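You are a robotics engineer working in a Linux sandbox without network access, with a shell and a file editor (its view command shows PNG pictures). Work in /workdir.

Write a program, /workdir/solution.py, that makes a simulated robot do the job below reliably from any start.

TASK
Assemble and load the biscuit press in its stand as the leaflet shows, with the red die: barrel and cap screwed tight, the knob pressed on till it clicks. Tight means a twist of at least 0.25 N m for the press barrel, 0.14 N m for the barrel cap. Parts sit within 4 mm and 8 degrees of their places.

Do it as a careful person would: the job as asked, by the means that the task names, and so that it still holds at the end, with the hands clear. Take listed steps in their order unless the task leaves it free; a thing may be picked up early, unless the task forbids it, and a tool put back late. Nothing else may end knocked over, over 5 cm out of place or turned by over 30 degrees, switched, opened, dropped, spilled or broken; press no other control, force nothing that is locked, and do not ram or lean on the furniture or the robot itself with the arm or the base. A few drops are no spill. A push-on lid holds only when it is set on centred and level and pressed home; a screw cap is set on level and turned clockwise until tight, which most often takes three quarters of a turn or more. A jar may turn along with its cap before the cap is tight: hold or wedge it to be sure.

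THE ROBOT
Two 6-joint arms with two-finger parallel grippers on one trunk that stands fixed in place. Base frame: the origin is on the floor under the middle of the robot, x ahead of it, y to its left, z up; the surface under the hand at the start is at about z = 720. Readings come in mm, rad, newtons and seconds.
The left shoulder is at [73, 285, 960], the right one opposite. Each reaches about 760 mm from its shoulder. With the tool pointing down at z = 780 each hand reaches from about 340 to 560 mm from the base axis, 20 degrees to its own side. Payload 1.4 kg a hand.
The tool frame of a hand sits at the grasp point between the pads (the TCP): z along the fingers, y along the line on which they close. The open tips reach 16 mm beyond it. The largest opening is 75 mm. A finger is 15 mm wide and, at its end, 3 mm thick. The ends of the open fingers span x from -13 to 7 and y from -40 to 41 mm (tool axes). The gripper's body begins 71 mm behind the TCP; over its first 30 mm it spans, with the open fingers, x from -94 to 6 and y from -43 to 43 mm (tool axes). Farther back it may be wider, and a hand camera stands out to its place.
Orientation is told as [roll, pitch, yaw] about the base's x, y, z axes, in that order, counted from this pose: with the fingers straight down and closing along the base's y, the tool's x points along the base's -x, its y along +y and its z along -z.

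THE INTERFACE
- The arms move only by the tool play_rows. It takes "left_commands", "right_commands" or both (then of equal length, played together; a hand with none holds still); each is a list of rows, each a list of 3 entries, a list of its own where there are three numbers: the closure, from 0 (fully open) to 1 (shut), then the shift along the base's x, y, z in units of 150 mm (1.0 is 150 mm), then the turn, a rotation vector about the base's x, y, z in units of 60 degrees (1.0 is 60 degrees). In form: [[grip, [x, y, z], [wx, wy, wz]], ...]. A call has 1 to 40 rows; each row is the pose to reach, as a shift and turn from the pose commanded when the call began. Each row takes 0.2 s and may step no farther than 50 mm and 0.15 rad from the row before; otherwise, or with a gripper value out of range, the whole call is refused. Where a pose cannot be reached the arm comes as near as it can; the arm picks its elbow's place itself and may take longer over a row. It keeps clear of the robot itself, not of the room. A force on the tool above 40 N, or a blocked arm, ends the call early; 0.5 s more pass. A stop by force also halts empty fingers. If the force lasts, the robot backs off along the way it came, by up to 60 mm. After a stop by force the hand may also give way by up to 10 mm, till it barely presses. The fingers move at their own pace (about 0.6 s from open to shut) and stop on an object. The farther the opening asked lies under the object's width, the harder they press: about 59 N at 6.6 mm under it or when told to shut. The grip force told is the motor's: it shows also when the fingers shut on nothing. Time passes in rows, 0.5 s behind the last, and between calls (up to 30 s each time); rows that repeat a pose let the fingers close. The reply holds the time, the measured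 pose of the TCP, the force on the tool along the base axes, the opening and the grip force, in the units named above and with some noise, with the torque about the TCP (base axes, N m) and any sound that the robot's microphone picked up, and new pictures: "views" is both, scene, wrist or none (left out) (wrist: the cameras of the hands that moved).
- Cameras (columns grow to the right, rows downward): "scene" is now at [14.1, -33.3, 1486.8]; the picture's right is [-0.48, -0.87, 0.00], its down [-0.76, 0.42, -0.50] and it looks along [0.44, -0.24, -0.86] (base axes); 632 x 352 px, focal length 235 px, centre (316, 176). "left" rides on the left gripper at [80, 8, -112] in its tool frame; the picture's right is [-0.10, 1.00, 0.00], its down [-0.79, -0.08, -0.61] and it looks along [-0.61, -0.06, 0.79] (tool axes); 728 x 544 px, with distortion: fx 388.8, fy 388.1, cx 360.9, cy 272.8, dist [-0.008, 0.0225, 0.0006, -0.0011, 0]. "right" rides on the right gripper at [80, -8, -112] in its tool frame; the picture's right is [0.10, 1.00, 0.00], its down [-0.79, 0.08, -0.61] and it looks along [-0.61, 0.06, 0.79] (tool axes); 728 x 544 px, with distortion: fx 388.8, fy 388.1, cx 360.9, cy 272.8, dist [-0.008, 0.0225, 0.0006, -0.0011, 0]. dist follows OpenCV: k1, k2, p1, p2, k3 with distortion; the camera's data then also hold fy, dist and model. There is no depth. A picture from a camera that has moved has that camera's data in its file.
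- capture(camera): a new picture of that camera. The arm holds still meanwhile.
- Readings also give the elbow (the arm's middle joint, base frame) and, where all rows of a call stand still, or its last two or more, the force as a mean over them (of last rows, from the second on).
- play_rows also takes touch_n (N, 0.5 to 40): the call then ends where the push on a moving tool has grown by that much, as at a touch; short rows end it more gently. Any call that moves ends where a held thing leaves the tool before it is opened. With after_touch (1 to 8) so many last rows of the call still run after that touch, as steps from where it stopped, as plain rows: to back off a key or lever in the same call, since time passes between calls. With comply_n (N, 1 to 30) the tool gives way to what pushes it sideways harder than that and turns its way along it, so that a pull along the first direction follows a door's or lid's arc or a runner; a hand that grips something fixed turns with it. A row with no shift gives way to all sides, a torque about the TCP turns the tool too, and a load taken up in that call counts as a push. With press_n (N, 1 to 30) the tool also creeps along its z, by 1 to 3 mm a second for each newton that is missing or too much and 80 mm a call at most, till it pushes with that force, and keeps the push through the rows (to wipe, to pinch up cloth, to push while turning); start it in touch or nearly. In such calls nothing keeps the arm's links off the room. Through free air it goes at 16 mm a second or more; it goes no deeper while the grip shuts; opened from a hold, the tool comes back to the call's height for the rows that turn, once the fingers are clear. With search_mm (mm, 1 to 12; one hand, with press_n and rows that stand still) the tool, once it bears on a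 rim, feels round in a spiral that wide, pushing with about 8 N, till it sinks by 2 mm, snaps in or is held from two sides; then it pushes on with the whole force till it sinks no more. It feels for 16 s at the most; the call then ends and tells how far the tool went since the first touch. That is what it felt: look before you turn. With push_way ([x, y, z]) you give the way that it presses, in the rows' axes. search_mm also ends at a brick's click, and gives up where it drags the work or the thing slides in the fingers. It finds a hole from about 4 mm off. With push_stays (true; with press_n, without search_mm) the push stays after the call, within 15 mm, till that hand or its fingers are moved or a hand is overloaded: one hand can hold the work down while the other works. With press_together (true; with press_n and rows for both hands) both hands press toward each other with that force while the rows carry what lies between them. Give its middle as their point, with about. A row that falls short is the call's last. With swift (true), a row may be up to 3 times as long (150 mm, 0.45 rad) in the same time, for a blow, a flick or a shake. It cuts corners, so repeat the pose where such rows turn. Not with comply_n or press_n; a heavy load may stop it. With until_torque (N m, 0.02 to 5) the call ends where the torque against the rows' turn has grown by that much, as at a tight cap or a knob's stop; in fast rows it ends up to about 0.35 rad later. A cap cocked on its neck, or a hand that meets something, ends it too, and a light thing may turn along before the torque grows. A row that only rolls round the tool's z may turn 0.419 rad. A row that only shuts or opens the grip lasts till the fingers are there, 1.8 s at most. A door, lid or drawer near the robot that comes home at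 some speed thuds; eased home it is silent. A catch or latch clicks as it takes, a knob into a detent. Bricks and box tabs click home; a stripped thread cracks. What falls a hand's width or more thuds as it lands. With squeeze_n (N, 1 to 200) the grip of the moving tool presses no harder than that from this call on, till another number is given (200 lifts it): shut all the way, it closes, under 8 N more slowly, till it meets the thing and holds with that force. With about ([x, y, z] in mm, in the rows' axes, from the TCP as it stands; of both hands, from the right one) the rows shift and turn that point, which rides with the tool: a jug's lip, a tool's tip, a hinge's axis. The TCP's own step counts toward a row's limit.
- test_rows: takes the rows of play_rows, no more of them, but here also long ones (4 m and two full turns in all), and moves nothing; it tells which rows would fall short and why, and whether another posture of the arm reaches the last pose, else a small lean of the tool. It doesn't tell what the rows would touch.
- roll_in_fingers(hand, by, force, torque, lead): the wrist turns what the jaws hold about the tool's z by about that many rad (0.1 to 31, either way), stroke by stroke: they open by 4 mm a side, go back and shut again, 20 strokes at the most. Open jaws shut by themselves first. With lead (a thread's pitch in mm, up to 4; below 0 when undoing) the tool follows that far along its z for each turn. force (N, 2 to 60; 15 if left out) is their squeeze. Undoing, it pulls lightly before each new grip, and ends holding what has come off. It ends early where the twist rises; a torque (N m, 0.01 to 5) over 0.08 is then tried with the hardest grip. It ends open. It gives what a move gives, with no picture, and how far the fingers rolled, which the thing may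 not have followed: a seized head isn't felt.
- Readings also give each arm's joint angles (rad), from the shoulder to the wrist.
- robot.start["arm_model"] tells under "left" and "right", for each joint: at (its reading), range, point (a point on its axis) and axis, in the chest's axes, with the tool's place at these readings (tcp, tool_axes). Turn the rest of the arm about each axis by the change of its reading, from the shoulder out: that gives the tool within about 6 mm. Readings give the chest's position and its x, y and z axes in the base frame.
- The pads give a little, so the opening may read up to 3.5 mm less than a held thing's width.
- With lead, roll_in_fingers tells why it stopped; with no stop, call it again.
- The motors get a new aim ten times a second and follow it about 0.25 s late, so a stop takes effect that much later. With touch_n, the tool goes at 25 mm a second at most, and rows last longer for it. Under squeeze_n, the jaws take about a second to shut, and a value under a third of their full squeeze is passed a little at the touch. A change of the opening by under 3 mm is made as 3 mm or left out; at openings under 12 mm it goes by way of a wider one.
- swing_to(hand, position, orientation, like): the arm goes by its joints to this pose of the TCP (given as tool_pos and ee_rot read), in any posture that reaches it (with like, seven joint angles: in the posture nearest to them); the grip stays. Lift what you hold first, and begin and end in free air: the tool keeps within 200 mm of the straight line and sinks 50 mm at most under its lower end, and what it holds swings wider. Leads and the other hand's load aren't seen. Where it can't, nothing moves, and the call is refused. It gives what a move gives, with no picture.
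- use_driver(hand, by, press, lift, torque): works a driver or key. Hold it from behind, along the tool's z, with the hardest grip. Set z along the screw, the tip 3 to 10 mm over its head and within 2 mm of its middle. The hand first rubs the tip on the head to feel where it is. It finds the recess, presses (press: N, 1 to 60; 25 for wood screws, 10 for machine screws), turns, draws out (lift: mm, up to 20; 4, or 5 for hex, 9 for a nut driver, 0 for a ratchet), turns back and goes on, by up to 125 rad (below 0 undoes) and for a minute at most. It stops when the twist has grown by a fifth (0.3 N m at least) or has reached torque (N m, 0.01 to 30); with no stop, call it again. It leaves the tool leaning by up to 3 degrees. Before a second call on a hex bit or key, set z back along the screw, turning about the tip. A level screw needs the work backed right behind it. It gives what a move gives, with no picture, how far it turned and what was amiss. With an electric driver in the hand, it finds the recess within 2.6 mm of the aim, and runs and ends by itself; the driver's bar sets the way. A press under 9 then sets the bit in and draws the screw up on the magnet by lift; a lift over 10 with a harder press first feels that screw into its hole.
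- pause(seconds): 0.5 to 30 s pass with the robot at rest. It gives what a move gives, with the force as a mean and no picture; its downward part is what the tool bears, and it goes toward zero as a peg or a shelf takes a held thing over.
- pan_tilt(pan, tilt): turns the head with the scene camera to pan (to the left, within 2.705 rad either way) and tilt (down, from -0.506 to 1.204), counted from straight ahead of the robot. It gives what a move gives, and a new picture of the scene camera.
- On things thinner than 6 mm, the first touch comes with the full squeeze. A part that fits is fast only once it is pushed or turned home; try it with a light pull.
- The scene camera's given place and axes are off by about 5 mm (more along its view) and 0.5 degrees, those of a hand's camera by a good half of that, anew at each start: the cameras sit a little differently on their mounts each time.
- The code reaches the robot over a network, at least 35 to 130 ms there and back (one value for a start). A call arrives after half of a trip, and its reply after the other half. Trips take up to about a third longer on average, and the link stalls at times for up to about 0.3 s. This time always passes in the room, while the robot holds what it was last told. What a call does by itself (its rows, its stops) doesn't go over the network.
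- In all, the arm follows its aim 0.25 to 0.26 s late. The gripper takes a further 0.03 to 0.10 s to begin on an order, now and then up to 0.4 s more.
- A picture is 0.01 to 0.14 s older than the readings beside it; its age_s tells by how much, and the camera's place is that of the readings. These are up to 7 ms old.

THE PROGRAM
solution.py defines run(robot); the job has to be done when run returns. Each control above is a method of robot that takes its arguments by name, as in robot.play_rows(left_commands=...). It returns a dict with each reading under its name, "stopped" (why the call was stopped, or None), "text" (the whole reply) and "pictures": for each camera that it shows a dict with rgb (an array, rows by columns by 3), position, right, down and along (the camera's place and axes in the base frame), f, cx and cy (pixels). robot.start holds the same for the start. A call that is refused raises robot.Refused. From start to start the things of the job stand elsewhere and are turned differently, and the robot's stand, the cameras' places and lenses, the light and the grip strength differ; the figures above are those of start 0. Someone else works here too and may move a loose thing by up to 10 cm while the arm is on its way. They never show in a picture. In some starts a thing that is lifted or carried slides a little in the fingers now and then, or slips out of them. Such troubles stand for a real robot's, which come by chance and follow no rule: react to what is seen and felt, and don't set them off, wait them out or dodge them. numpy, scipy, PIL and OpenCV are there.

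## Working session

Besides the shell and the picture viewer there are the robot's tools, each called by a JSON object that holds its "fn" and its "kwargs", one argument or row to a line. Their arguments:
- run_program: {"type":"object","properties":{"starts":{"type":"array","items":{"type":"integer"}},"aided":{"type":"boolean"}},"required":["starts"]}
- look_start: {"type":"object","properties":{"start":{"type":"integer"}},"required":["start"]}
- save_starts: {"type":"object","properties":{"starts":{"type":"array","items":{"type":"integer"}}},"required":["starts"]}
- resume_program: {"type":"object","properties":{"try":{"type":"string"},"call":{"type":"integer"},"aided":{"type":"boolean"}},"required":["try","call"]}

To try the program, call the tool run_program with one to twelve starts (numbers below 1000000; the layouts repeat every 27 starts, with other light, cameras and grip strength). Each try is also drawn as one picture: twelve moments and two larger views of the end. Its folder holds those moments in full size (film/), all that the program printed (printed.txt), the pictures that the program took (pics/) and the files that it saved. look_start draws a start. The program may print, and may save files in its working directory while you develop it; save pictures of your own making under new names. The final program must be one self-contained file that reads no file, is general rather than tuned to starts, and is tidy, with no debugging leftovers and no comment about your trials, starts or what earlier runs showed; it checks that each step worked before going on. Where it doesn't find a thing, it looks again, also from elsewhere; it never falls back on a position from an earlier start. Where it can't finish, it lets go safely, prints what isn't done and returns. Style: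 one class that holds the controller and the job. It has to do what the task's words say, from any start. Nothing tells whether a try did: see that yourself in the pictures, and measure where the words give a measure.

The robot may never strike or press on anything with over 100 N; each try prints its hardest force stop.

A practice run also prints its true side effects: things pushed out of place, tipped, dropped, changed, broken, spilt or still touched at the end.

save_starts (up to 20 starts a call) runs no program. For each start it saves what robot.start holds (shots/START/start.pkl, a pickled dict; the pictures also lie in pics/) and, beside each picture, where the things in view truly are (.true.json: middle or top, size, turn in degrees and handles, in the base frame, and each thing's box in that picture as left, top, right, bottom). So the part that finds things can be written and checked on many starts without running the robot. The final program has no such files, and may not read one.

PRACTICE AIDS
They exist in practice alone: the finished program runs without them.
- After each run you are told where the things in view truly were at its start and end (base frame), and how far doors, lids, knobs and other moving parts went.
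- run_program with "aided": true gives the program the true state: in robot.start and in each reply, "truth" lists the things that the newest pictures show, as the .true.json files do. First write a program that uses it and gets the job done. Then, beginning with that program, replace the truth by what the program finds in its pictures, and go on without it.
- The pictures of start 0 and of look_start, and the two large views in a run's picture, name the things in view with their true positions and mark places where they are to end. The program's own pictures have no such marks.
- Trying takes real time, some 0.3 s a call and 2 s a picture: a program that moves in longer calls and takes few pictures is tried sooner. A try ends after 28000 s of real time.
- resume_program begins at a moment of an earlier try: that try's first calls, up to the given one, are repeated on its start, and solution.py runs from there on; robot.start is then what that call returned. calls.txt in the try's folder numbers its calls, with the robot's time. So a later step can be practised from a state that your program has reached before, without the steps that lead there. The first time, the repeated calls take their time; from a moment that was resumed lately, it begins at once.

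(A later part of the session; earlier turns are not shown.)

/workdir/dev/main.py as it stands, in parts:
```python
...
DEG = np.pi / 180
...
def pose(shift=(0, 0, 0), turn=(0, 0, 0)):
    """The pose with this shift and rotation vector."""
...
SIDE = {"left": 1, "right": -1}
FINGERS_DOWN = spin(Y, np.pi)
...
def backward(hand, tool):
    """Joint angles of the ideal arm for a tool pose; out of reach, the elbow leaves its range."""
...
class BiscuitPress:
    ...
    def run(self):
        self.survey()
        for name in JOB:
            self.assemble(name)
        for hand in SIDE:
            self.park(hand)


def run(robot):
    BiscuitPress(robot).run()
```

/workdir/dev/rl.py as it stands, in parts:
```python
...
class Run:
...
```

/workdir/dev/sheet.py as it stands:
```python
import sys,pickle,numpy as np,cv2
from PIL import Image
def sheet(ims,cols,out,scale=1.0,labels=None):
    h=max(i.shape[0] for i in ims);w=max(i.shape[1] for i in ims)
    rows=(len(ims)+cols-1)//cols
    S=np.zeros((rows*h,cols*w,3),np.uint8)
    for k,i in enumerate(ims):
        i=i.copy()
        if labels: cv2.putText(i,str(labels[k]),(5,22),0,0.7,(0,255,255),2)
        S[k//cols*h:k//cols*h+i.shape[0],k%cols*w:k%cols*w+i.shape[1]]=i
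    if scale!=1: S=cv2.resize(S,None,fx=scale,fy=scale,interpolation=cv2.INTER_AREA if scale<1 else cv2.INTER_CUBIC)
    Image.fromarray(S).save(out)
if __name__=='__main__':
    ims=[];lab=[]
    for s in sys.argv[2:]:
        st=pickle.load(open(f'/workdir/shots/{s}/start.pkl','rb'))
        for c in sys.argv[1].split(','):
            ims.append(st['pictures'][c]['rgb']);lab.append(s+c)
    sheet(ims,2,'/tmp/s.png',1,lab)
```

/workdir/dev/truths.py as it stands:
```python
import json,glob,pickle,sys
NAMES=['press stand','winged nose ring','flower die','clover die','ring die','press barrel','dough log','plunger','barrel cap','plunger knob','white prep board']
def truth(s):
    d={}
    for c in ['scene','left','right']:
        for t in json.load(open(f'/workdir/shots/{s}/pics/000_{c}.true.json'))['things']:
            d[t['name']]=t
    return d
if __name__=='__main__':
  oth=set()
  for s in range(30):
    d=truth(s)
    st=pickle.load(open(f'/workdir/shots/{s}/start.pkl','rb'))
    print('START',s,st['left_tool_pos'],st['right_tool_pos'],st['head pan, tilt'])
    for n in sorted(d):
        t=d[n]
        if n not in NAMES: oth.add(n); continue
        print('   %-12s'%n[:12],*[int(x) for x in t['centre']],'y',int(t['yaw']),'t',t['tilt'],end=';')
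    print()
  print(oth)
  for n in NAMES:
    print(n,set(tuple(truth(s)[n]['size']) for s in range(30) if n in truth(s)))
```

{"fn": "run_program", "kwargs": {
  "starts": [3,12,1,24],
  "aided": true
}}

```text
start 3: the program ran to its end; ended at 143 s after 59 calls; force stops 0; side effects: press flower is still touched; picture: runs/010_start3/film.png
truly, at the start (base frame, mm): press stand middle [419.0, -108.0, 744.0], turned -92.0 degrees; winged nose ring middle [374.0, 34.0, 742.0], turned -125.0 degrees; flower die middle [345.0, 208.0, 734.0], turned 113.0 degrees; dough log middle [429.0, -336.0, 765.0], turned -103.0 degrees; plunger middle [348.0, -222.0, 763.0], turned -124.0 degrees; press barrel middle [532.0, -6.0, 757.0], turned 60.0 degrees; barrel cap middle [525.0, -241.0, 739.0], turned 9.0 degrees; plunger knob middle [551.0, -126.0, 744.0], turned -156.0 degrees; clover die middle [452.0, 156.0, 734.0], turned -92.0 degrees; ring die middle [531.0, 129.0, 734.0], turned -92.0 degrees; white prep board middle [439.0, -109.0, 725.0], turned -92.0 degrees; pasta roller crank middle [753.0, -345.0, 928.0], turned to -0.0 degrees (shut 0.0, open 360.0); cooking apple middle [371.0, -624.0, 666.0], turned -8.0 degrees; biscuit press leaflet middle [766.0, -27.0, 1005.0], turned -88.0 degrees
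truly, at the end (base frame, mm): press stand middle [420.0, -108.0, 744.0], turned -92.0 degrees; winged nose ring middle [419.0, -113.0, 773.0], turned -92.0 degrees; flower die middle [427.0, -68.0, 799.0], turned 80.0 degrees; dough log middle [429.0, -336.0, 765.0], turned -103.0 degrees; plunger middle [348.0, -222.0, 763.0], turned -124.0 degrees; press barrel middle [502.0, 12.0, 757.0], turned 149.0 degrees; barrel cap middle [525.0, -241.0, 739.0], turned 9.0 degrees; plunger knob middle [551.0, -126.0, 744.0], turned -156.0 degrees; white prep board middle [439.0, -109.0, 725.0], turned -92.0 degrees; ring die middle [531.0, 129.0, 734.0], turned -92.0 degrees; clover die middle [452.0, 156.0, 734.0], turned -92.0 degrees; dough scraper middle [756.0, -68.0, 871.0], turned -78.0 degrees; biscuit press leaflet middle [766.0, -27.0, 1005.0], turned -88.0 degrees; pasta roller crank middle [753.0, -345.0, 928.0], turned to -0.0 degrees (shut 0.0, open 360.0)
truly, parts that move: pasta roller crank turns from 0 (shut) to 360 (open) degrees: -0 at the start, -0 to -0 on the way, -0 at the end
nd
    reply = self.note(self.robot.play_rows(**{hand + "_commands": rows}, **options))
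                      ~~~~~~~~~~~~~~~~~~~~^^^^^^^^^^^^^^^^^^^^^^^^^^^^^^^^^^^^^^^^^
  File "solution.py", line 1310, in f
    t = time.time(); r = getattr(s.r, name)(**k); s.n += 1; s.calls.append((name, k, r))
                         ~~~~~~~~~~~~~~~~~~^^^^^
           ~~~~~~~~~~~~^^
Refused: row 1 steps farther than a row can; nothing moved

start 12: the program ran to its end; ended at 215 s after 83 calls; force stops 0; side effects: none; picture: runs/010_start12/film.png
truly, at the start (base frame, mm): press stand middle [383.0, -109.0, 744.0], turned -89.0 degrees; winged nose ring middle [266.0, 12.0, 742.0], turned 5.0 degrees; flower die middle [362.0, 80.0, 734.0], turned -53.0 degrees; dough log middle [510.0, -156.0, 765.0], turned -78.0 degrees; plunger middle [325.0, -340.0, 763.0], turned -13.0 degrees; press barrel middle [524.0, -35.0, 757.0], turned 115.0 degrees; barrel cap middle [553.0, -269.0, 737.0], turned 163.0 degrees; plunger knob middle [266.0, -132.0, 744.0], turned -14.0 degrees; white prep board middle [403.0, -109.0, 725.0], turned -89.0 degrees; clover die middle [406.0, 156.0, 734.0], turned -89.0 degrees; ring die middle [486.0, 132.0, 734.0], turned -89.0 degrees
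truly, at the end (base frame, mm): press stand middle [384.0, -109.0, 744.0], turned -89.0 degrees; winged nose ring middle [384.0, -109.0, 758.0], turned 91.0 degrees; flower die middle [385.0, -108.0, 754.0], turned 25.0 degrees; dough log middle [510.0, -156.0, 765.0], turned -78.0 degrees; plunger middle [325.0, -340.0, 763.0], turned -13.0 degrees; press barrel middle [482.0, -55.0, 757.0], turned -147.0 degrees; barrel cap middle [553.0, -269.0, 737.0], turned 163.0 degrees; plunger knob middle [266.0, -132.0, 744.0], turned -14.0 degrees; clover die middle [406.0, 156.0, 734.0], turned -89.0 degrees; ring die middle [486.0, 132.0, 734.0], turned -89.0 degrees; sugared doughnut middle [428.0, -669.0, 888.0]; white prep board middle [403.0, -109.0, 725.0], turned -89.0 degrees; biscuit press leaflet middle [779.0, 11.0, 1006.0], turned -95.0 degrees; cooking apple middle [371.0, -624.0, 666.0], turned -8.0 degrees
truly, parts that move: pasta roller crank turns from 0 (shut) to 360 (open) degrees: -0 at the start, -0 to -0 on the way, -0 at the end
", line 1351, in body
    def body(b): b.run()
                 ~~~~~^^
  File "solution.py", line 1292, in run
    self.assemble(name)
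    ~~~~~~~~~~~~~^^^^^^
  File "solution.py", line 1333, in g
    t = time.time(); r = f(b, *a, **k)
                         ~^^^^^^^^^^^^
  File "solution.py", line 1279, in assemble
    plan = self.plan(name)
  File "solution.py", line 1333, in g
    t = time.time(); r = f(b, *a, **k)
                         ~^^^^^^^^^^^^
  File "solution.py", line 1101, in plan
    raise RuntimeError(f"the {name} is out of reach")
RuntimeError: the barrel is out of reach

start 1: the program ran to its end; ended at 175 s after 71 calls; force stops 1, the hardest at 40 N; side effects: press stand is still touched; picture: runs/010_start1/film.png
truly, at the start (base frame, mm): press stand middle [296.0, -8.0, 744.0], turned -167.0 degrees; winged nose ring middle [313.0, 127.0, 742.0], turned -9.0 degrees; flower die middle [426.0, 102.0, 734.0], turned -98.0 degrees; dough log middle [467.0, 23.0, 765.0], turned -104.0 degrees; plunger middle [304.0, -336.0, 763.0], turned 12.0 degrees; press barrel middle [196.0, 217.0, 751.0], turned -117.0 degrees; barrel cap middle [217.0, -135.0, 738.0], turned -98.0 degrees; plunger knob middle [500.0, -329.0, 744.0], turned -105.0 degrees; clover die middle [360.0, 222.0, 734.0], turned -89.0 degrees; ring die middle [441.0, 199.0, 734.0], turned -89.0 degrees; sugared doughnut middle [378.0, -619.0, 888.0]; white prep board middle [361.0, -43.0, 725.0], turned -89.0 degrees; sugared doughnut middle [470.0, -621.0, 888.0]; pasta roller crank middle [703.0, -295.0, 928.0], turned to -0.0 degrees (shut 0.0, open 360.0); doughnut tray middle [425.0, -680.0, 878.0], turned -90.0 degrees; cooking apple middle [321.0, -574.0, 666.0], turned -8.0 degrees
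truly, at the end (base frame, mm): press stand middle [296.0, -8.0, 744.0], turned -167.0 degrees; winged nose ring middle [296.0, -8.0, 758.0], turned 12.0 degrees; flower die middle [296.0, -8.0, 754.0], turned -81.0 degrees; dough log middle [467.0, 23.0, 765.0], turned -104.0 degrees; plunger middle [304.0, -336.0, 763.0], turned 12.0 degrees; press barrel middle [196.0, 216.0, 751.0], turned -112.0 degrees; barrel cap middle [217.0, -135.0, 738.0], turned -99.0 degrees; plunger knob middle [501.0, -329.0, 744.0], turned -105.0 degrees; white prep board middle [361.0, -43.0, 725.0], turned -89.0 degrees; sugared doughnut middle [378.0, -619.0, 888.0]; doughnut tray middle [425.0, -680.0, 878.0], turned -90.0 degrees; cooking apple middle [321.0, -574.0, 666.0], turned -8.0 degrees; sugared doughnut middle [380.0, -738.0, 888.0]; cooking apple middle [435.0, -567.0, 666.0], turned 2.0 degrees
truly, parts that move: pasta roller crank turns from 0 (shut) to 360 (open) degrees: -0 at the start, -0 to -0 on the way, -0 at the end
          ~^^^^^^^^^^^^
  File "solution.py", line 1170, in let_go
    self.grip(hand, open_width(name))
    ~~~~~~~~~^^^^^^^^^^^^^^^^^^^^^^^^
  File "solution.py", line 1013, in grip
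    return self.send(hand, self.command[hand][None], **options)[hand + "_gripper_width"]
           ~~~~~~~~~^^^^^^^^^^^^^^^^^^^^^^^^^^^^^^^^^^^^^^^^^^^
  File "solution.py", line 954, in send
    raise InterruptedError(reply["stopped"])
InterruptedError: stopped in row 1 (left hand): the force on the tool passed its limit at 40 N (the readings are from after the stop); the commanded pose is now the measured one

start 24: the program ran to its end; ended at 260 s after 107 calls; force stops 0; side effects: none; picture: runs/010_start24/film.png
truly, at the start (base frame, mm): press stand middle [461.0, -52.0, 744.0], turned -68.0 degrees; winged nose ring middle [573.0, 132.0, 742.0], turned -153.0 degrees; flower die middle [357.0, 80.0, 734.0], turned -84.0 degrees; dough log middle [582.0, -136.0, 765.0], turned -123.0 degrees; plunger middle [520.0, -284.0, 763.0], turned -118.0 degrees; press barrel middle [339.0, 304.0, 757.0], turned -83.0 degrees; barrel cap middle [337.0, -270.0, 739.0], turned -73.0 degrees; plunger knob middle [328.0, -124.0, 744.0], turned 170.0 degrees; white prep board middle [471.0, 39.0, 725.0], turned -91.0 degrees; sugared doughnut middle [478.0, -519.0, 888.0]; clover die middle [482.0, 304.0, 734.0], turned -91.0 degrees; cooking apple middle [421.0, -474.0, 666.0], turned -8.0 degrees; ring die middle [561.0, 277.0, 734.0], turned -91.0 degrees; sugared doughnut middle [570.0, -521.0, 888.0]; doughnut tray middle [525.0, -580.0, 878.0], turned -90.0 degrees; cooking apple middle [535.0, -467.0, 666.0], turned 2.0 degrees
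truly, at the end (base frame, mm): press stand middle [462.0, -52.0, 744.0], turned -68.0 degrees; winged nose ring middle [532.0, -39.0, 754.0], turned 173.0 degrees; flower die middle [464.0, -48.0, 750.0], turned 152.0 degrees; dough log middle [582.0, -136.0, 765.0], turned -123.0 degrees; plunger middle [520.0, -284.0, 763.0], turned -118.0 degrees; press barrel middle [362.0, -75.0, 761.0], turned 88.0 degrees; barrel cap middle [337.0, -270.0, 739.0], turned -73.0 degrees; plunger knob middle [328.0, -124.0, 744.0], turned 170.0 degrees; white prep board middle [471.0, 39.0, 725.0], turned -91.0 degrees; sugared doughnut middle [478.0, -519.0, 888.0]; ring die middle [562.0, 277.0, 734.0], turned -91.0 degrees; clover die middle [482.0, 304.0, 734.0], turned -91.0 degrees; doughnut tray middle [525.0, -580.0, 878.0], turned -90.0 degrees; sugared doughnut middle [570.0, -521.0, 888.0]; cooking apple middle [421.0, -474.0, 666.0], turned -8.0 degrees; pasta roller crank middle [803.0, -195.0, 928.0], turned to -0.0 degrees (shut 0.0, open 360.0)
truly, parts that move: pasta roller crank turns from 0 (shut) to 360 (open) degrees: -0 at the start, -0 to -0 on the way, -0 at the end
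nd
    reply = self.note(self.robot.play_rows(**{hand + "_commands": rows}, **options))
                      ~~~~~~~~~~~~~~~~~~~~^^^^^^^^^^^^^^^^^^^^^^^^^^^^^^^^^^^^^^^^^
  File "solution.py", line 1310, in f
    t = time.time(); r = getattr(s.r, name)(**k); s.n += 1; s.calls.append((name, k, r))
                         ~~~~~~~~~~~~~~~~~~^^^^^
           ~~~~~~~~~~~~^^
Refused: row 1 steps farther than a row can; nothing moved
```

```bash
cd /workdir/runs && for s in 3 12; do echo "== $s"; grep -v '^  File\|^    \S\|^     ' 010_start$s/out.txt | sed -n '1,200p' | cut -c1-330 | awk '/assemble ring/{f=1} f' | grep -v '^end'; grep '^    [a-z]* [a-z]* \[' 010_start$s/out.txt; done
```

```text
== 3
#24 t47 assemble ring
#24 t47 plan ring -> R{cost=1.66 hand=right spot=None tilt=7.50} 0.2s
#24 t47 pick ring R{cost=1.66 hand=right spot=None tilt=7.50}
   #26 look right stand:0.71/3 board:0.82/2 green:0.79/0 yellow:1.00/0 die:0.96/0 knob:0.86/0 barrel:0.85/1 ring:0.71/0
   #27 right 4 {'touch_n': 15} F [-0.3, 1.0, 1.0] M [0.0, 0.06, 0.02] w 75.0 0.1 | 
   #28 look right stand:0.61/1 board:1.00/4 yellow:1.00/0 die:0.95/0 knob:0.92/0 barrel:0.93/1 ring:0.63/1
   #29 right 2 {'touch_n': 15} F [-0.4, 0.2, -0.5] M [0.01, 0.02, -0.03] w 75.0 0.0 | 
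   #32 right 1 {'squeeze_n': 60} F [-0.9, -0.2, 0.4] M [0.02, -0.02, 0.0] w 57.0 49.5 | 
   #34 look right stand:0.64/2 board:0.91/1 green:0.92/0 yellow:1.00/0 die:0.94/0 knob:0.88/0 ring:0.61/1
#34 t84 insert right ring
   #36 look right stand:0.63/3 board:0.90/6 die:0.89/4 knob:0.87/2 cap:0.57/0 !barrel:0.01/9 ring:0.54/1
   #39 look right stand:0.64/3 board:0.84/6 die:0.86/2 knob:0.85/0 cap:0.53/1 !barrel:0.05/5 ring:0.44/0
   #41 right 3 {'press_n': 8, 'search_mm': 4, 'push_way': [0, 0, -1]} F [-2.7, -1.6, 9.8] M [-0.03, 0.01, -0.02] w 57.0 49.7 | the right tool went since the first touch: [0.7, 0.4, -0.9]
#41 t113 lower right ring 0.00 28 16 -> True 30.8s
   #42 look right stand:0.68/15 board:0.83/7 die:0.92/2 knob:0.87/0 cap:0.43/1 !barrel:0.02/7 ring:0.42/1
#42 t114 let_go right ring stand
   #45 look right stand:0.65/2 board:0.81/2 die:0.85/1 knob:0.81/1 cap:0.65/2 !barrel:0.03/1 !ring:0.22/14
#45 t118 assemble die
#45 t118 plan die -> R{cost=2.17 hand=right spot=None tilt=22.50} 0.2s
#45 t118 pick die R{cost=2.17 hand=right spot=None tilt=22.50}
   #47 look right board:0.88/1 green:0.95/2 die:0.96/0
   #48 right 3 {'touch_n': 15} F [-4.6, -7.8, 0.1] M [0.06, -0.06, -0.05] w 69.9 0.0 | 
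   #49 look right board:0.77/2 green:0.96/1 die:0.97/1
   #50 right 2 {'touch_n': 15} F [-3.2, -4.1, 0.8] M [0.02, -0.04, -0.01] w 69.9 0.0 | 
   #54 right 1 {'squeeze_n': 20} F [-0.2, 1.1, -1.3] M [-0.05, 0.02, -0.03] w 46.9 18.5 | 
   #56 look right board:0.68/2 green:0.95/1 die:0.94/6
#56 t138 insert right die
   #58 look right stand:0.55/31 board:0.77/2 green:0.90/5 yellow:0.93/1 die:0.59/0 knob:0.77/1 !barrel:0.07/6 !ring:0.14/12
Traceback (most recent call last):
Refused: row 1 steps farther than a row can; nothing moved

    lowered ring [ 1.39 -2.02 27.22] [-0.19 -0.47] F [-0.7, -0.6, 5.1] [-0.21, 0.06, -0.03]
    searched ring [ 2.33 -3.5  25.55] [-2.72 -1.19] F [-2.7, -1.6, 9.8] [-0.03, 0.01, -0.02]
    seen ring [ 1.51 -3.8  27.7 ] [-1.32  0.32] F [-1.6, -0.3, 9.8] [-0.03, 0.01, 0.03]
    released ring [ 0.  0. 16.] [0.49 0.09] F None None
== 12
#24 t46 assemble ring
#24 t46 plan ring -> R{cost=1.65 hand=right spot=None tilt=7.50} 0.4s
#24 t46 pick ring R{cost=1.65 hand=right spot=None tilt=7.50}
   #26 look right stand:0.68/3 board:0.90/6 green:0.96/0 yellow:0.97/0 die:0.93/0 knob:0.79/0 ring:0.77/0
   #27 right 4 {'touch_n': 15} F [2.5, 3.9, -1.4] M [-0.07, 0.04, 0.01] w 75.0 0.0 | 
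   #28 look right stand:0.54/2 board:0.90/2 green:0.91/0 yellow:0.94/1 die:0.97/0 knob:0.60/0 ring:0.73/1 plunger:0.43/0
   #29 right 2 {'touch_n': 15} F [0.3, 0.2, 0.9] M [-0.01, 0.01, -0.02] w 75.0 0.1 | 
   #32 right 1 {'squeeze_n': 60} F [0.6, -0.5, 0.6] M [-0.04, -0.01, -0.02] w 56.8 50.1 | 
   #34 look right stand:0.58/1 board:0.96/4 green:0.95/0 yellow:0.97/0 die:0.95/0 knob:0.76/1 ring:0.59/1 plunger:0.60/1
#34 t82 insert right ring
   #36 look right stand:0.67/1 board:0.85/7 die:0.90/3 dough:0.82/1 barrel:0.88/0 ring:0.52/1
   #39 look right stand:0.65/2 board:0.87/7 die:0.91/1 dough:0.86/1 barrel:0.89/0 ring:0.41/0
   #45 right 3 {'press_n': 8, 'search_mm': 4, 'push_way': [0, 0, -1]} F [-0.2, -0.1, -0.4] M [0.03, 0.03, 0.0] w 56.8 50.0 | the right tool went since the first touch: [-2.4, -2.0, -4.8] stopped in row 3 (right hand): it sank and bears again, or is held from two sides; the commanded pose is now the measured one
#45 t112 lower right ring 0.00 28 16 -> True 19.6s
   #46 look right stand:0.73/3 board:0.93/6 die:0.94/1 dough:0.84/1 !barrel:0.04/0 ring:0.45/16
#46 t113 let_go right ring stand
   #49 look right stand:0.73/1 board:0.89/2 yellow:1.00/0 die:0.83/0 dough:0.89/0 !barrel:0.01/0 ring:0.55/13
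#49 t117 assemble die
#49 t117 plan die -> R{cost=1.04 hand=right spot=None tilt=7.50} 0.2s
#49 t117 pick die R{cost=1.04 hand=right spot=None tilt=7.50}
   #51 look right stand:0.81/2 board:0.81/4 green:0.93/0 yellow:0.99/1 die:0.94/0 !barrel:0.06/6 !ring:0.32/1
   #52 right 4 {'touch_n': 15} F [-2.0, -1.5, 0.0] M [-0.02, -0.02, -0.03] w 69.9 0.1 | 
   #53 look right stand:0.77/0 board:0.78/2 green:0.93/1 yellow:0.99/0 die:0.98/0
   #54 right 2 {'touch_n': 15} F [-0.8, -1.9, 0.8] M [0.01, 0.03, 0.01] w 69.9 0.1 | 
   #58 right 1 {'squeeze_n': 20} F [3.6, 3.3, 0.3] M [-0.07, 0.06, 0.03] w 46.4 18.3 | 
   #60 look right stand:0.81/1 board:0.87/2 green:0.90/0 yellow:0.99/0 die:0.99/3 !ring:0.26/3
#60 t138 insert right die
   #62 look right stand:0.84/2 board:0.87/2 green:0.88/2 die:0.81/1 dough:0.87/0 cap:0.47/1 !barrel:0.24/4 !ring:0.25/2
   #65 look right stand:0.85/2 board:0.85/2 green:0.95/1 die:0.92/1 dough:0.88/0 cap:0.45/0 !barrel:0.32/8 !ring:0.19/1
   #70 right 3 {'press_n': 8, 'search_mm': 4, 'push_way': [0, 0, -1]} F [-2.6, -1.4, 10.1] M [0.14, -0.01, -0.03] w 46.4 17.2 | the right tool went since the first touch: [-0.6, 0.2, -1.1]
#70 t176 lower right die 1.05 24.30 21 -> True 36.7s
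   #71 look right stand:0.86/6 board:0.86/1 green:0.88/2 die:0.84/0 dough:0.88/0 cap:0.55/0 !barrel:0.27/7 !ring:0.18/1
#71 t177 let_go right die stand
   #74 look right stand:0.88/1 board:0.80/0 green:0.89/1 die:0.47/10 dough:0.89/0 cap:0.48/0 !barrel:0.15/2 !ring:0.16/4
#74 t181 assemble barrel
#74 t181 plan barrel -> R{cost=6.56 hand=right spot=[341.3  47.4 730. ]<0 tilt=-52.50} 4.8s
#74 t181 pick barrel R{cost=6.56 hand=right spot=[341.3  47.4 730. ]<0 tilt=-52.50}
   #76 look right stand:0.45/1 board:0.84/3 green:0.38/0 yellow:0.80/0 die:0.98/3 dough:0.61/2 !barrel:0.03/2 !ring:0.11/1
#76 t191 find barrel 1 views -> True 0.2s
#76 t191 plan barrel -> R{cost=3.76 hand=left spot=None tilt=45.00} 0.1s
#76 t191 pick barrel R{cost=3.76 hand=left spot=None tilt=45.00}
   #79 look left board:1.00/1 !barrel:0.06/15
#79 t206 find barrel 1 views -> False 0.2s
#79 t206 find barrel 1 views (0,90,180) -> False 0.5s
   #81 look left board:0.98/1 yellow:0.87/3
   #83 look left stand:0.88/2 board:0.95/1 green:0.82/0 yellow:0.93/1 die:0.69/1 !ring:0.12/0
#83 t215 find barrel 3 views -> False 0.2s
#83 t215 find barrel 3 views (0,90,180) -> True 1.3s
Traceback (most recent call last):
RuntimeError: the barrel is out of reach

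    lowered ring [ 1.12 -1.71 26.81] [-0.12 -0.22] F [-0.4, -0.8, 6.7] [-0.01, -0.12, -0.02]
    searched ring [ 0.08  1.79 22.72] [ 0.6  -0.48] F [-0.2, -0.1, -0.4] [0.03, 0.03, 0.0]
    seen ring [ 1.6  -0.98 23.18] [-6.25 -7.45] F [-0.9, 0.3, -0.2] [0.0, 0.04, 0.0]
    released ring [ 0.46 -0.23 22.46] [-2.67 -2.38] F None None
    lowered die [-1.12  1.96 23.58] [0.24 0.18] F [0.2, -0.9, 3.6] [0.05, 0.04, 0.01]
    searched die [-0.37  3.09 22.18] [1.65 0.73] F [-2.6, -1.4, 10.1] [0.14, -0.01, -0.03]
    seen die [-1.67  3.49 23.66] [1.79 1.06] F [-2.9, -2.0, 10.3] [0.13, 0.0, 0.0]
    released die [-1.84 -0.29 12.07] [-0.76 -1.32] F None None
```

View /workdir/runs/010_start3/film.png

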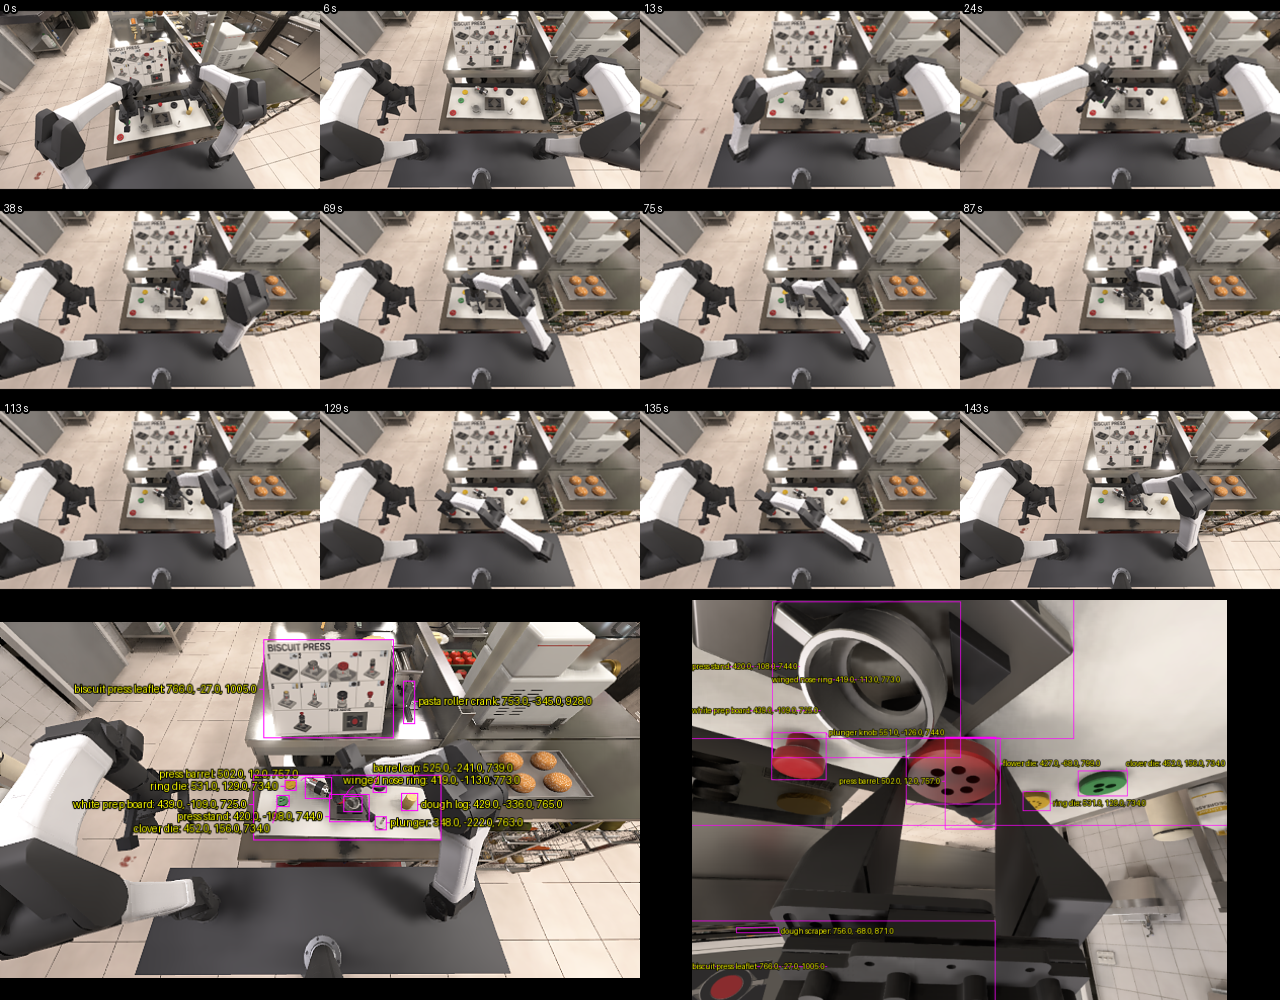

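```bash
cd /workdir/runs && cat > /workdir/dev/lg.sh <<'E'
#!/bin/bash
# lg.sh run start [from-pattern] [to-pattern]
f=$(ls -d /workdir/runs/$(printf %03d $1)_start$2*/out.txt | tail -1)
awk -v a="${3:-assemble ring}" -v b="${4:-^end }" '$0~a{f=1} f&&$0~b{exit} f' $f | grep -v '^  File\|^    [a-z].*[(=]\|^ *[~^]' | sed -E 's/ (green|yellow|board):[0-9.]+\/[0-9]+//g; s/; the commanded pose is now the measured one//; s/stopped in row/STOP row/' | cut -c1-${W:-260}
E
chmod +x /workdir/dev/lg.sh; for s in 1 24; do echo "== $s"; /workdir/dev/lg.sh 10 $s; done
```

```text
== 1
#24 t46 assemble ring
#24 t46 plan ring -> R{cost=1.65 hand=right spot=None tilt=7.50} 0.4s
#24 t46 pick ring R{cost=1.65 hand=right spot=None tilt=7.50}
   #26 look right stand:0.68/3 die:0.93/0 knob:0.79/0 ring:0.77/0
   #27 right 4 {'touch_n': 15} F [2.5, 3.9, -1.4] M [-0.07, 0.04, 0.01] w 75.0 0.0 | 
   #28 look right stand:0.54/2 die:0.97/0 knob:0.60/0 ring:0.73/1 plunger:0.43/0
   #29 right 2 {'touch_n': 15} F [0.3, 0.2, 0.9] M [-0.01, 0.01, -0.02] w 75.0 0.1 | 
   #32 right 1 {'squeeze_n': 60} F [0.6, -0.5, 0.6] M [-0.04, -0.01, -0.02] w 56.8 50.1 | 
   #34 look right stand:0.58/1 die:0.95/0 knob:0.76/1 ring:0.59/1 plunger:0.60/1
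#34 t82 insert right ring
   #36 look right stand:0.67/1 die:0.90/3 dough:0.82/1 barrel:0.88/0 ring:0.52/1
   #39 look right stand:0.65/2 die:0.91/1 dough:0.86/1 barrel:0.89/0 ring:0.41/0
    lowered ring [ 1.12 -1.71 26.81] [-0.12 -0.22] F [-0.4, -0.8, 6.7] [-0.01, -0.12, -0.02]
   #45 right 3 {'press_n': 8, 'search_mm': 4, 'push_way': [0, 0, -1]} F [-0.2, -0.1, -0.4] M [0.03, 0.03, 0.0] w 56.8 50.0 | the right tool went since the first touch: [-2.4, -2.0, -4.8] STOP row 3 (right hand): it sank and bears again, or is held from two sid
    searched ring [ 0.08  1.79 22.72] [ 0.6  -0.48] F [-0.2, -0.1, -0.4] [0.03, 0.03, 0.0]
#45 t112 lower right ring 0.00 28 16 -> True 19.6s
   #46 look right stand:0.73/3 die:0.94/1 dough:0.84/1 !barrel:0.04/0 ring:0.45/16
    seen ring [ 1.6  -0.98 23.18] [-6.25 -7.45] F [-0.9, 0.3, -0.2] [0.0, 0.04, 0.0]
#46 t113 let_go right ring stand
   #49 look right stand:0.73/1 die:0.83/0 dough:0.89/0 !barrel:0.01/0 ring:0.55/13
    released ring [ 0.46 -0.23 22.46] [-2.67 -2.38] F None None
#49 t117 assemble die
#49 t117 plan die -> R{cost=1.04 hand=right spot=None tilt=7.50} 0.2s
#49 t117 pick die R{cost=1.04 hand=right spot=None tilt=7.50}
   #51 look right stand:0.81/2 die:0.94/0 !barrel:0.06/6 !ring:0.32/1
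   #52 right 4 {'touch_n': 15} F [-2.0, -1.5, 0.0] M [-0.02, -0.02, -0.03] w 69.9 0.1 | 
   #53 look right stand:0.77/0 die:0.98/0
   #54 right 2 {'touch_n': 15} F [-0.8, -1.9, 0.8] M [0.01, 0.03, 0.01] w 69.9 0.1 | 
   #58 right 1 {'squeeze_n': 20} F [3.6, 3.3, 0.3] M [-0.07, 0.06, 0.03] w 46.4 18.3 | 
   #60 look right stand:0.81/1 die:0.99/3 !ring:0.26/3
#60 t138 insert right die
   #62 look right stand:0.84/2 die:0.81/1 dough:0.87/0 cap:0.47/1 !barrel:0.24/4 !ring:0.25/2
   #65 look right stand:0.85/2 die:0.92/1 dough:0.88/0 cap:0.45/0 !barrel:0.32/8 !ring:0.19/1
    lowered die [-1.12  1.96 23.58] [0.24 0.18] F [0.2, -0.9, 3.6] [0.05, 0.04, 0.01]
   #70 right 3 {'press_n': 8, 'search_mm': 4, 'push_way': [0, 0, -1]} F [-2.6, -1.4, 10.1] M [0.14, -0.01, -0.03] w 46.4 17.2 | the right tool went since the first touch: [-0.6, 0.2, -1.1]
    searched die [-0.37  3.09 22.18] [1.65 0.73] F [-2.6, -1.4, 10.1] [0.14, -0.01, -0.03]
#70 t176 lower right die 1.05 24.30 21 -> True 36.7s
   #71 look right stand:0.86/6 die:0.84/0 dough:0.88/0 cap:0.55/0 !barrel:0.27/7 !ring:0.18/1
    seen die [-1.67  3.49 23.66] [1.79 1.06] F [-2.9, -2.0, 10.3] [0.13, 0.0, 0.0]
#71 t177 let_go right die stand
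   #74 look right stand:0.88/1 die:0.47/10 dough:0.89/0 cap:0.48/0 !barrel:0.15/2 !ring:0.16/4
    released die [-1.84 -0.29 12.07] [-0.76 -1.32] F None None
#74 t181 assemble barrel
#74 t181 plan barrel -> R{cost=6.56 hand=right spot=[341.3  47.4 730. ]<0 tilt=-52.50} 4.8s
#74 t181 pick barrel R{cost=6.56 hand=right spot=[341.3  47.4 730. ]<0 tilt=-52.50}
   #76 look right stand:0.45/1 die:0.98/3 dough:0.61/2 !barrel:0.03/2 !ring:0.11/1
#76 t191 find barrel 1 views -> True 0.2s
#76 t191 plan barrel -> R{cost=3.76 hand=left spot=None tilt=45.00} 0.1s
#76 t191 pick barrel R{cost=3.76 hand=left spot=None tilt=45.00}
   #79 look left !barrel:0.06/15
#79 t206 find barrel 1 views -> False 0.2s
#79 t206 find barrel 1 views (0,90,180) -> False 0.5s
   #81 look left
   #83 look left stand:0.88/2 die:0.69/1 !ring:0.12/0
#83 t215 find barrel 3 views -> False 0.2s
#83 t215 find barrel 3 views (0,90,180) -> True 1.3s
Traceback (most recent call last):
RuntimeError: the barrel is out of reach

== 24
#24 t47 assemble ring
#24 t47 plan ring -> R{cost=2.40 hand=left spot=None tilt=22.50} 0.2s
#24 t47 pick ring R{cost=2.40 hand=left spot=None tilt=22.50}
   #27 look left ring:0.59/0
   #28 left 4 {'touch_n': 15} F [-1.9, 0.0, 0.8] M [0.02, 0.0, 0.04] w 74.9 0.0 | 
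   #29 look left ring:0.48/0
   #30 left 3 {'touch_n': 15} F [4.3, -1.7, -1.1] M [0.06, 0.06, 0.03] w 74.9 0.0 | 
   #31 left 1 {'squeeze_n': 60} F [-0.4, -0.4, -0.3] M [0.02, 0.01, 0.0] w 56.7 55.6 | 
   #33 look left ring:0.52/1
#33 t80 insert left ring
   #35 look left stand:0.72/2 knob:0.78/1 dough:0.93/0 cap:0.88/0 ring:0.58/1 plunger:0.62/0
   #38 look left stand:0.71/1 knob:0.72/0 dough:0.90/0 cap:0.89/0 ring:0.45/1 plunger:0.62/1
    lowered ring [ 2.43  0.15 28.14] [-0.09  0.66] F [3.6, -1.9, 1.9] [0.11, -0.01, 0.02]
   #43 left 3 {'press_n': 8, 'search_mm': 4, 'push_way': [0, 0, -1]} F [-4.6, 0.8, 8.8] M [-0.07, -0.2, 0.12] w 56.7 56.0 | the left tool went since the first touch: [-0.2, -0.3, -2.0]
    searched ring [ 3.53  1.89 24.69] [-2.4  5.1] F [-4.6, 0.8, 8.8] [-0.07, -0.2, 0.12]
#43 t121 lower left ring 0.00 28 16 -> True 40.9s
   #44 look left stand:0.68/16 knob:0.79/2 dough:0.96/1 cap:0.90/1 !ring:0.32/1 plunger:0.65/1
    seen ring [ 4.48  1.   26.68] [-2.39  5.45] F [-3.9, 0.1, 8.3] [0.01, -0.22, 0.1]
#44 t122 let_go left ring stand
   #47 look left stand:0.68/10 knob:0.82/1 dough:0.90/0 cap:0.88/2 !ring:0.19/35 plunger:0.64/0
    released ring [-0. -0. 16.] [0.23 0.05] F None None
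#47 t125 assemble die
#47 t125 plan die -> R{cost=1.79 hand=left spot=None tilt=15.00} 0.2s
#47 t125 pick die R{cost=1.79 hand=left spot=None tilt=15.00}
   #49 look left stand:0.62/4 die:0.96/0
   #50 left 2 {'touch_n': 15} F [0.9, 0.5, -0.8] M [-0.06, 0.03, -0.03] w 69.6 0.0 | 
   #51 look left !stand:0.31/2 die:0.96/2 barrel:0.68/1
   #52 left 2 {'touch_n': 15} F [-0.2, 0.9, 0.9] M [0.0, -0.01, 0.01] w 69.6 0.0 | 
   #56 left 1 {'squeeze_n': 20} F [-0.3, 1.1, 0.7] M [0.0, -0.01, 0.02] w 46.5 16.8 | 
   #58 look left stand:0.43/2 die:0.96/0 barrel:0.70/5
#58 t148 insert left die
   #60 look left stand:0.63/5 die:0.88/19 dough:0.99/0 !ring:0.19/18
   #63 look left stand:0.47/14 !die:0.23/1 knob:0.39/6 !dough:0.03/0 cap:0.72/1 !ring:0.07/8
    lowered die [-27.68 -13.61  16.96] [-0.13  0.34] F [-3.4, 3.1, 0.9] [-0.03, -0.02, 0.01]
#69 t175 lower left die 3.93 24.30 21 -> True 13.0s
   #70 look left stand:0.54/7 die:0.78/9 knob:0.64/3 !dough:0.06/0 !ring:0.05/10
    seen die [-27.35 -13.08  18.32] [-5.47  5.28] F [-0.1, -0.2, 0.3] [0.01, 0.0, 0.04]
#70 t176 let_go left die stand
   #73 look left stand:0.52/5 !die:0.18/0 knob:0.61/1 dough:0.82/1 cap:0.88/2 !ring:0.03/17
    released die [-0. -0.  5.] [0.27 0.08] F None None
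#73 t180 assemble barrel
#73 t180 plan barrel -> R{cost=3.27 hand=left spot=None tilt=60.00} 0.1s
#73 t180 pick barrel R{cost=3.27 hand=left spot=None tilt=60.00}
   #75 look left barrel:0.53/3
   #76 left 2 {'touch_n': 15} F [2.9, -0.7, -1.1] M [0.01, 0.04, 0.0] w 74.9 0.0 | 
   #77 look left barrel:0.69/1
   #78 left 2 {'touch_n': 15} F [-0.6, -1.1, 2.0] M [0.0, 0.07, 0.05] w 74.9 0.1 | 
   #82 left 1 {'squeeze_n': 60} F [0.5, -0.6, 0.1] M [-0.01, 0.0, -0.02] w 53.5 57.0 | 
   #84 look left barrel:0.73/1
#84 t199 insert left barrel
   #86 look left stand:0.70/3 dough:0.85/0 barrel:0.66/0 !ring:0.06/15
   #89 look left stand:0.82/4 dough:0.83/2 barrel:0.72/0 !ring:0.12/11
    lowered barrel [-2.23  1.81 25.75] [-0.07 -0.89] F [-4.0, 2.8, 4.0] [0.05, 0.13, 0.03]
   #96 left 3 {'press_n': 8, 'search_mm': 4, 'push_way': [0, 0, -1]} F [3.1, 2.1, 8.2] M [0.09, -0.2, -0.04] w 53.5 56.2 | the left tool went since the first touch: [-7.0, 1.1, -5.9]
    searched barrel [ 2.82 -0.37 20.7 ] [-11.12   2.6 ] F [3.1, 2.1, 8.2] [0.09, -0.2, -0.04]
#96 t244 lower left barrel 4.45 24.30 14 -> True 53.6s
   #97 look left stand:0.37/26 dough:0.79/33 barrel:0.66/0 !ring:0.06/3
    seen barrel [ 1.28  2.05 23.43] [-11.59   2.52] F [3.3, -0.2, 7.2] [0.14, -0.24, 0.0]
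#97 t244 screw left barrel
   #98 left 6 {'until_torque': 0.45} F [3.1, 0.4, 7.5] M [0.2, -0.21, 0.05] w 53.5 55.8 | 
    turn 0 15 barrel [ 6.55 -3.92 23.51] [-10.87   5.6 ] F [3.1, 0.4, 7.5] [0.2, -0.21, 0.05]
   #99 left 6 {'until_torque': 0.45} F [3.0, -0.7, 5.1] M [0.16, -0.13, 0.07] w 53.5 55.6 | 
    turn 0 30 barrel [13.09 -8.61 22.36] [-8.87  7.7 ] F [3.0, -0.7, 5.1] [0.16, -0.13, 0.07]
   #100 left 6 {'until_torque': 0.45} F [1.5, 0.1, 4.6] M [0.08, -0.08, 0.06] w 53.5 56.1 | 
    turn 0 45 barrel [ 17.69 -12.36  22.17] [-8.02  9.08] F [1.5, 0.1, 4.6] [0.08, -0.08, 0.06]
   #101 left 6 {'until_torque': 0.45} F [1.8, -2.5, 4.3] M [-0.15, -0.04, 0.05] w 53.5 56.0 | 
    turn 0 60 barrel [ 21.43 -17.85  21.18] [-7.02  9.35] F [1.8, -2.5, 4.3] [-0.15, -0.04, 0.05]
   #102 left 6 {'until_torque': 0.45} F [-0.8, -1.0, 4.8] M [-0.22, 0.01, -0.06] w 53.5 55.6 | 
    turn 0 75 barrel [ 21.68 -22.69  21.23] [-6.44  9.55] F [-0.8, -1.0, 4.8] [-0.22, 0.01, -0.06]
   #103 left 6 {'until_torque': 0.45} F [-0.9, -2.3, 4.7] M [-0.19, -0.03, -0.05] w 53.5 56.1 | 
    turn 0 90 barrel [ 19.92 -20.16  18.98] [-6.48  8.4 ] F [-0.9, -2.3, 4.7] [-0.19, -0.03, -0.05]
   #104 left 6 {'until_torque': 0.45} F [-4.1, -0.1, 7.5] M [0.01, -0.05, 0.11] w 53.5 55.8 | 
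    turn 0 105 barrel [ 14.49 -21.8   14.3 ] [-4.95  7.59] F [-4.1, -0.1, 7.5] [0.01, -0.05, 0.11]
   #105 left 6 {'until_torque': 0.45} F [-5.6, -1.3, 8.1] M [-0.03, -0.03, 0.05] w 53.5 56.1 | 
    turn 0 120 barrel [ 13.32 -26.53  13.63] [-2.35  7.87] F [-5.6, -1.3, 8.1] [-0.03, -0.03, 0.05]
Traceback (most recent call last):
Refused: row 1 steps farther than a row can; nothing moved
```

```bash
cd /workdir/dev && sed -i 's/_start$2\*/_start$2/' lg.sh && W=200 ./lg.sh 10 1 | grep -v 'look\|touch_n\|plan\|pick' ; cat > t_lag.py <<'E'
from rl import *
np.set_printoptions(precision=2,suppress=True,linewidth=220)
def cmds(run):
    "commanded tool pose after each call"
    def rd(r,h): return pose(r[h+'_tool_pos'],Rotation.from_euler('xyz',r[h+'_ee_rot']).as_rotvec())@FINGERS_DOWN
    c={h:rd(run.calls[0][2],h) for h in SIDE};out=[]
    for i,(n,k,r) in enumerate(run.calls):
        for h in SIDE:
            if h+'_commands' in k:
                rows=k[h+'_commands'];seq=[]
                for g,s,t in rows:
                    m=pose(turn=np.array(t)*60*DEG)@c[h];m[:3,3]=c[h][:3,3]+150*np.array(s);seq.append(m)
                c[h]=rd(r,h) if r['stopped'] or 'press_n' in k else seq[-1]
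                out.append((i,h,backward(h,np.array(seq)),backward(h,rd(r,h)),k,r))
    return out
if __name__=='__main__':
    r=Run(int(sys.argv[1]),int(sys.argv[2]));prev={}
    for i,h,q,m,k,rep in cmds(r):
        if int(sys.argv[3])<=i<=int(sys.argv[4]): print(i,h[0],'%2d'%len(q),'moved',(m-prev.get(h,m))/DEG,'lag',(q[-1]-m)/DEG,[a for a in k if 'comm' not in a])
        prev[h]=m
E
python t_lag.py 10 3 25 41
```

```text
#24 t45 assemble ring
   #31 left 1 {'squeeze_n': 60} F [1.0, -0.7, 1.2] M [0.08, 0.09, -0.01] w 56.9 52.0 | 
#33 t76 insert left ring
    lowered ring [ 0.77 -2.83 26.81] [-0.25  0.38] F [0.3, 1.2, 5.5] [0.03, 0.22, -0.03]
   #45 left 3 {'press_n': 8, 'search_mm': 4, 'push_way': [0, 0, -1]} F [-0.3, 1.8, 11.0] M [0.06, 0.0, 0.03] w 56.9 51.6 | the left tool went since the first touch: [0.1, -0.8, -0.6]
    searched ring [ 0.33 -5.12 25.92] [-2.63  2.53] F [-0.3, 1.8, 11.0] [0.06, 0.0, 0.03]
#45 t116 lower left ring 0.00 28 16 -> True 38.2s
    seen ring [ 2.15 -5.08 27.5 ] [-2.8   2.51] F [-0.8, 1.6, 10.2] [0.0, 0.0, 0.03]
#46 t117 let_go left ring stand
    released ring [ 0.  0. 16.] [ 0.15 -0.16] F None None
#49 t121 assemble die
   #58 left 1 {'squeeze_n': 20} F [-1.0, 0.2, 0.0] M [-0.02, -0.04, 0.0] w 47.0 18.4 | 
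#60 t140 insert left die
    lowered die [ 0.38 -1.52 22.37] [0.09 0.14] F [0.8, -0.7, 3.7] [0.05, -0.09, 0.0]
   #69 left 3 {'press_n': 8, 'search_mm': 4, 'push_way': [0, 0, -1]} F [-1.9, 0.9, 9.7] M [0.24, -0.18, 0.07] w 46.1 20.3 | the left tool went since the first touch: [0.3, 0.0, -0.7]
    searched die [ 1.8  -1.12 20.36] [-1.21  0.14] F [-1.9, 0.9, 9.7] [0.24, -0.18, 0.07]
#69 t173 lower left die 1.57 24.30 21 -> True 33.1s
    seen die [ 0.57  0.94 21.2 ] [-3.65  2.6 ] F [-0.7, 1.3, 9.7] [0.23, -0.18, 0.08]
#70 t174 let_go left die stand
   #71 left 1 {} F [0.5, -0.3, -0.2] M [0.04, 0.01, 0.0] w 70.0 0.0 | stops so far: 1, the hardest at 40 N STOP row 1 (left hand): the force on the tool passed its limit at 40 N (the readings are from
Traceback (most recent call last):
InterruptedError: STOP row 1 (left hand): the force on the tool passed its limit at 40 N (the readings are from after the stop)

25 r 19 moved [ 68.08  49.25 -41.68  -4.18  -2.8  -34.85] lag [ 0.08  0.31  0.16 -0.25 -0.13 -0.08] []
26 r  1 moved [-0.   -0.01  0.01  0.   -0.02 -0.11] lag [ 0.08  0.32  0.14 -0.25 -0.12  0.03] ['views']
27 r  4 moved [ 0.11  4.63  1.67 -6.28 -0.12  0.06] lag [ 0.03  0.24  0.25 -0.17 -0.18  0.28] ['touch_n']
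28 r  1 moved [ 0.   -0.02 -0.01  0.03  0.    0.  ] lag [ 0.03  0.26  0.27 -0.21 -0.18  0.28] ['views']
29 r  2 moved [-0.17  2.56  0.28 -2.74 -0.11  0.5 ] lag [-0.06  0.41  0.23 -0.37 -0.14  0.27] ['touch_n']
30 r  9 moved [-0.18  0.82 -0.31 -0.02 -0.15  0.31] lag [-0.03 -0.25  0.53 -0.51  0.05 -0.05] []
31 r  9 moved [-0.07 -0.65  0.63 -0.52  0.24 -0.34] lag [ 0.01 -0.26  0.19 -0.13 -0.   -0.04] []
32 r  1 moved [-0.    0.04 -0.06  0.08 -0.09 -0.  ] lag [ 0.01 -0.3   0.25 -0.21  0.09 -0.03] ['squeeze_n']
33 r  4 moved [ 0.   -2.13 -1.68  4.26 -0.02  0.02] lag [ 0.01 -0.93  0.24 -0.03  0.11 -0.05] []
34 r  1 moved [ 0.01 -0.04  0.01 -0.04  0.09 -0.01] lag [-0.   -0.88  0.23  0.01  0.02 -0.04] ['views']
35 r 13 moved [-16.9  -12.85  15.69  -3.32   5.94  48.96] lag [ 0.   -0.08  0.75 -0.66  0.14 -0.09] []
36 r  1 moved [ 0.   -0.02 -0.02  0.04  0.    0.  ] lag [ 0.   -0.06  0.77 -0.7   0.14 -0.09] ['views']
37 r  9 moved [-0.1   1.35  4.51 -6.35  0.63  0.59] lag [-0.07 -0.36 -0.06 -0.04  0.   -0.08] []
38 r  9 moved [-0.1  -0.13 -0.82  0.57 -0.13  0.08] lag [ 0.02 -0.52 -0.08  0.05 -0.01 -0.15] []
39 r  1 moved [0. 0. 0. 0. 0. 0.] lag [ 0.02 -0.52 -0.08  0.05 -0.01 -0.15] ['views']
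40 r  8 moved [ 0.07  0.41  0.91 -2.2   0.04  0.01] lag [ 0.05  1.49  0.34 -1.59 -0.17 -0.25] []
41 r  3 moved [ 0.39 -1.75  3.59 -4.47 -0.66 -0.84] lag [-0.34  3.25 -3.25  2.87  0.5   0.6 ] ['press_n', 'search_mm', 'push_way']
```

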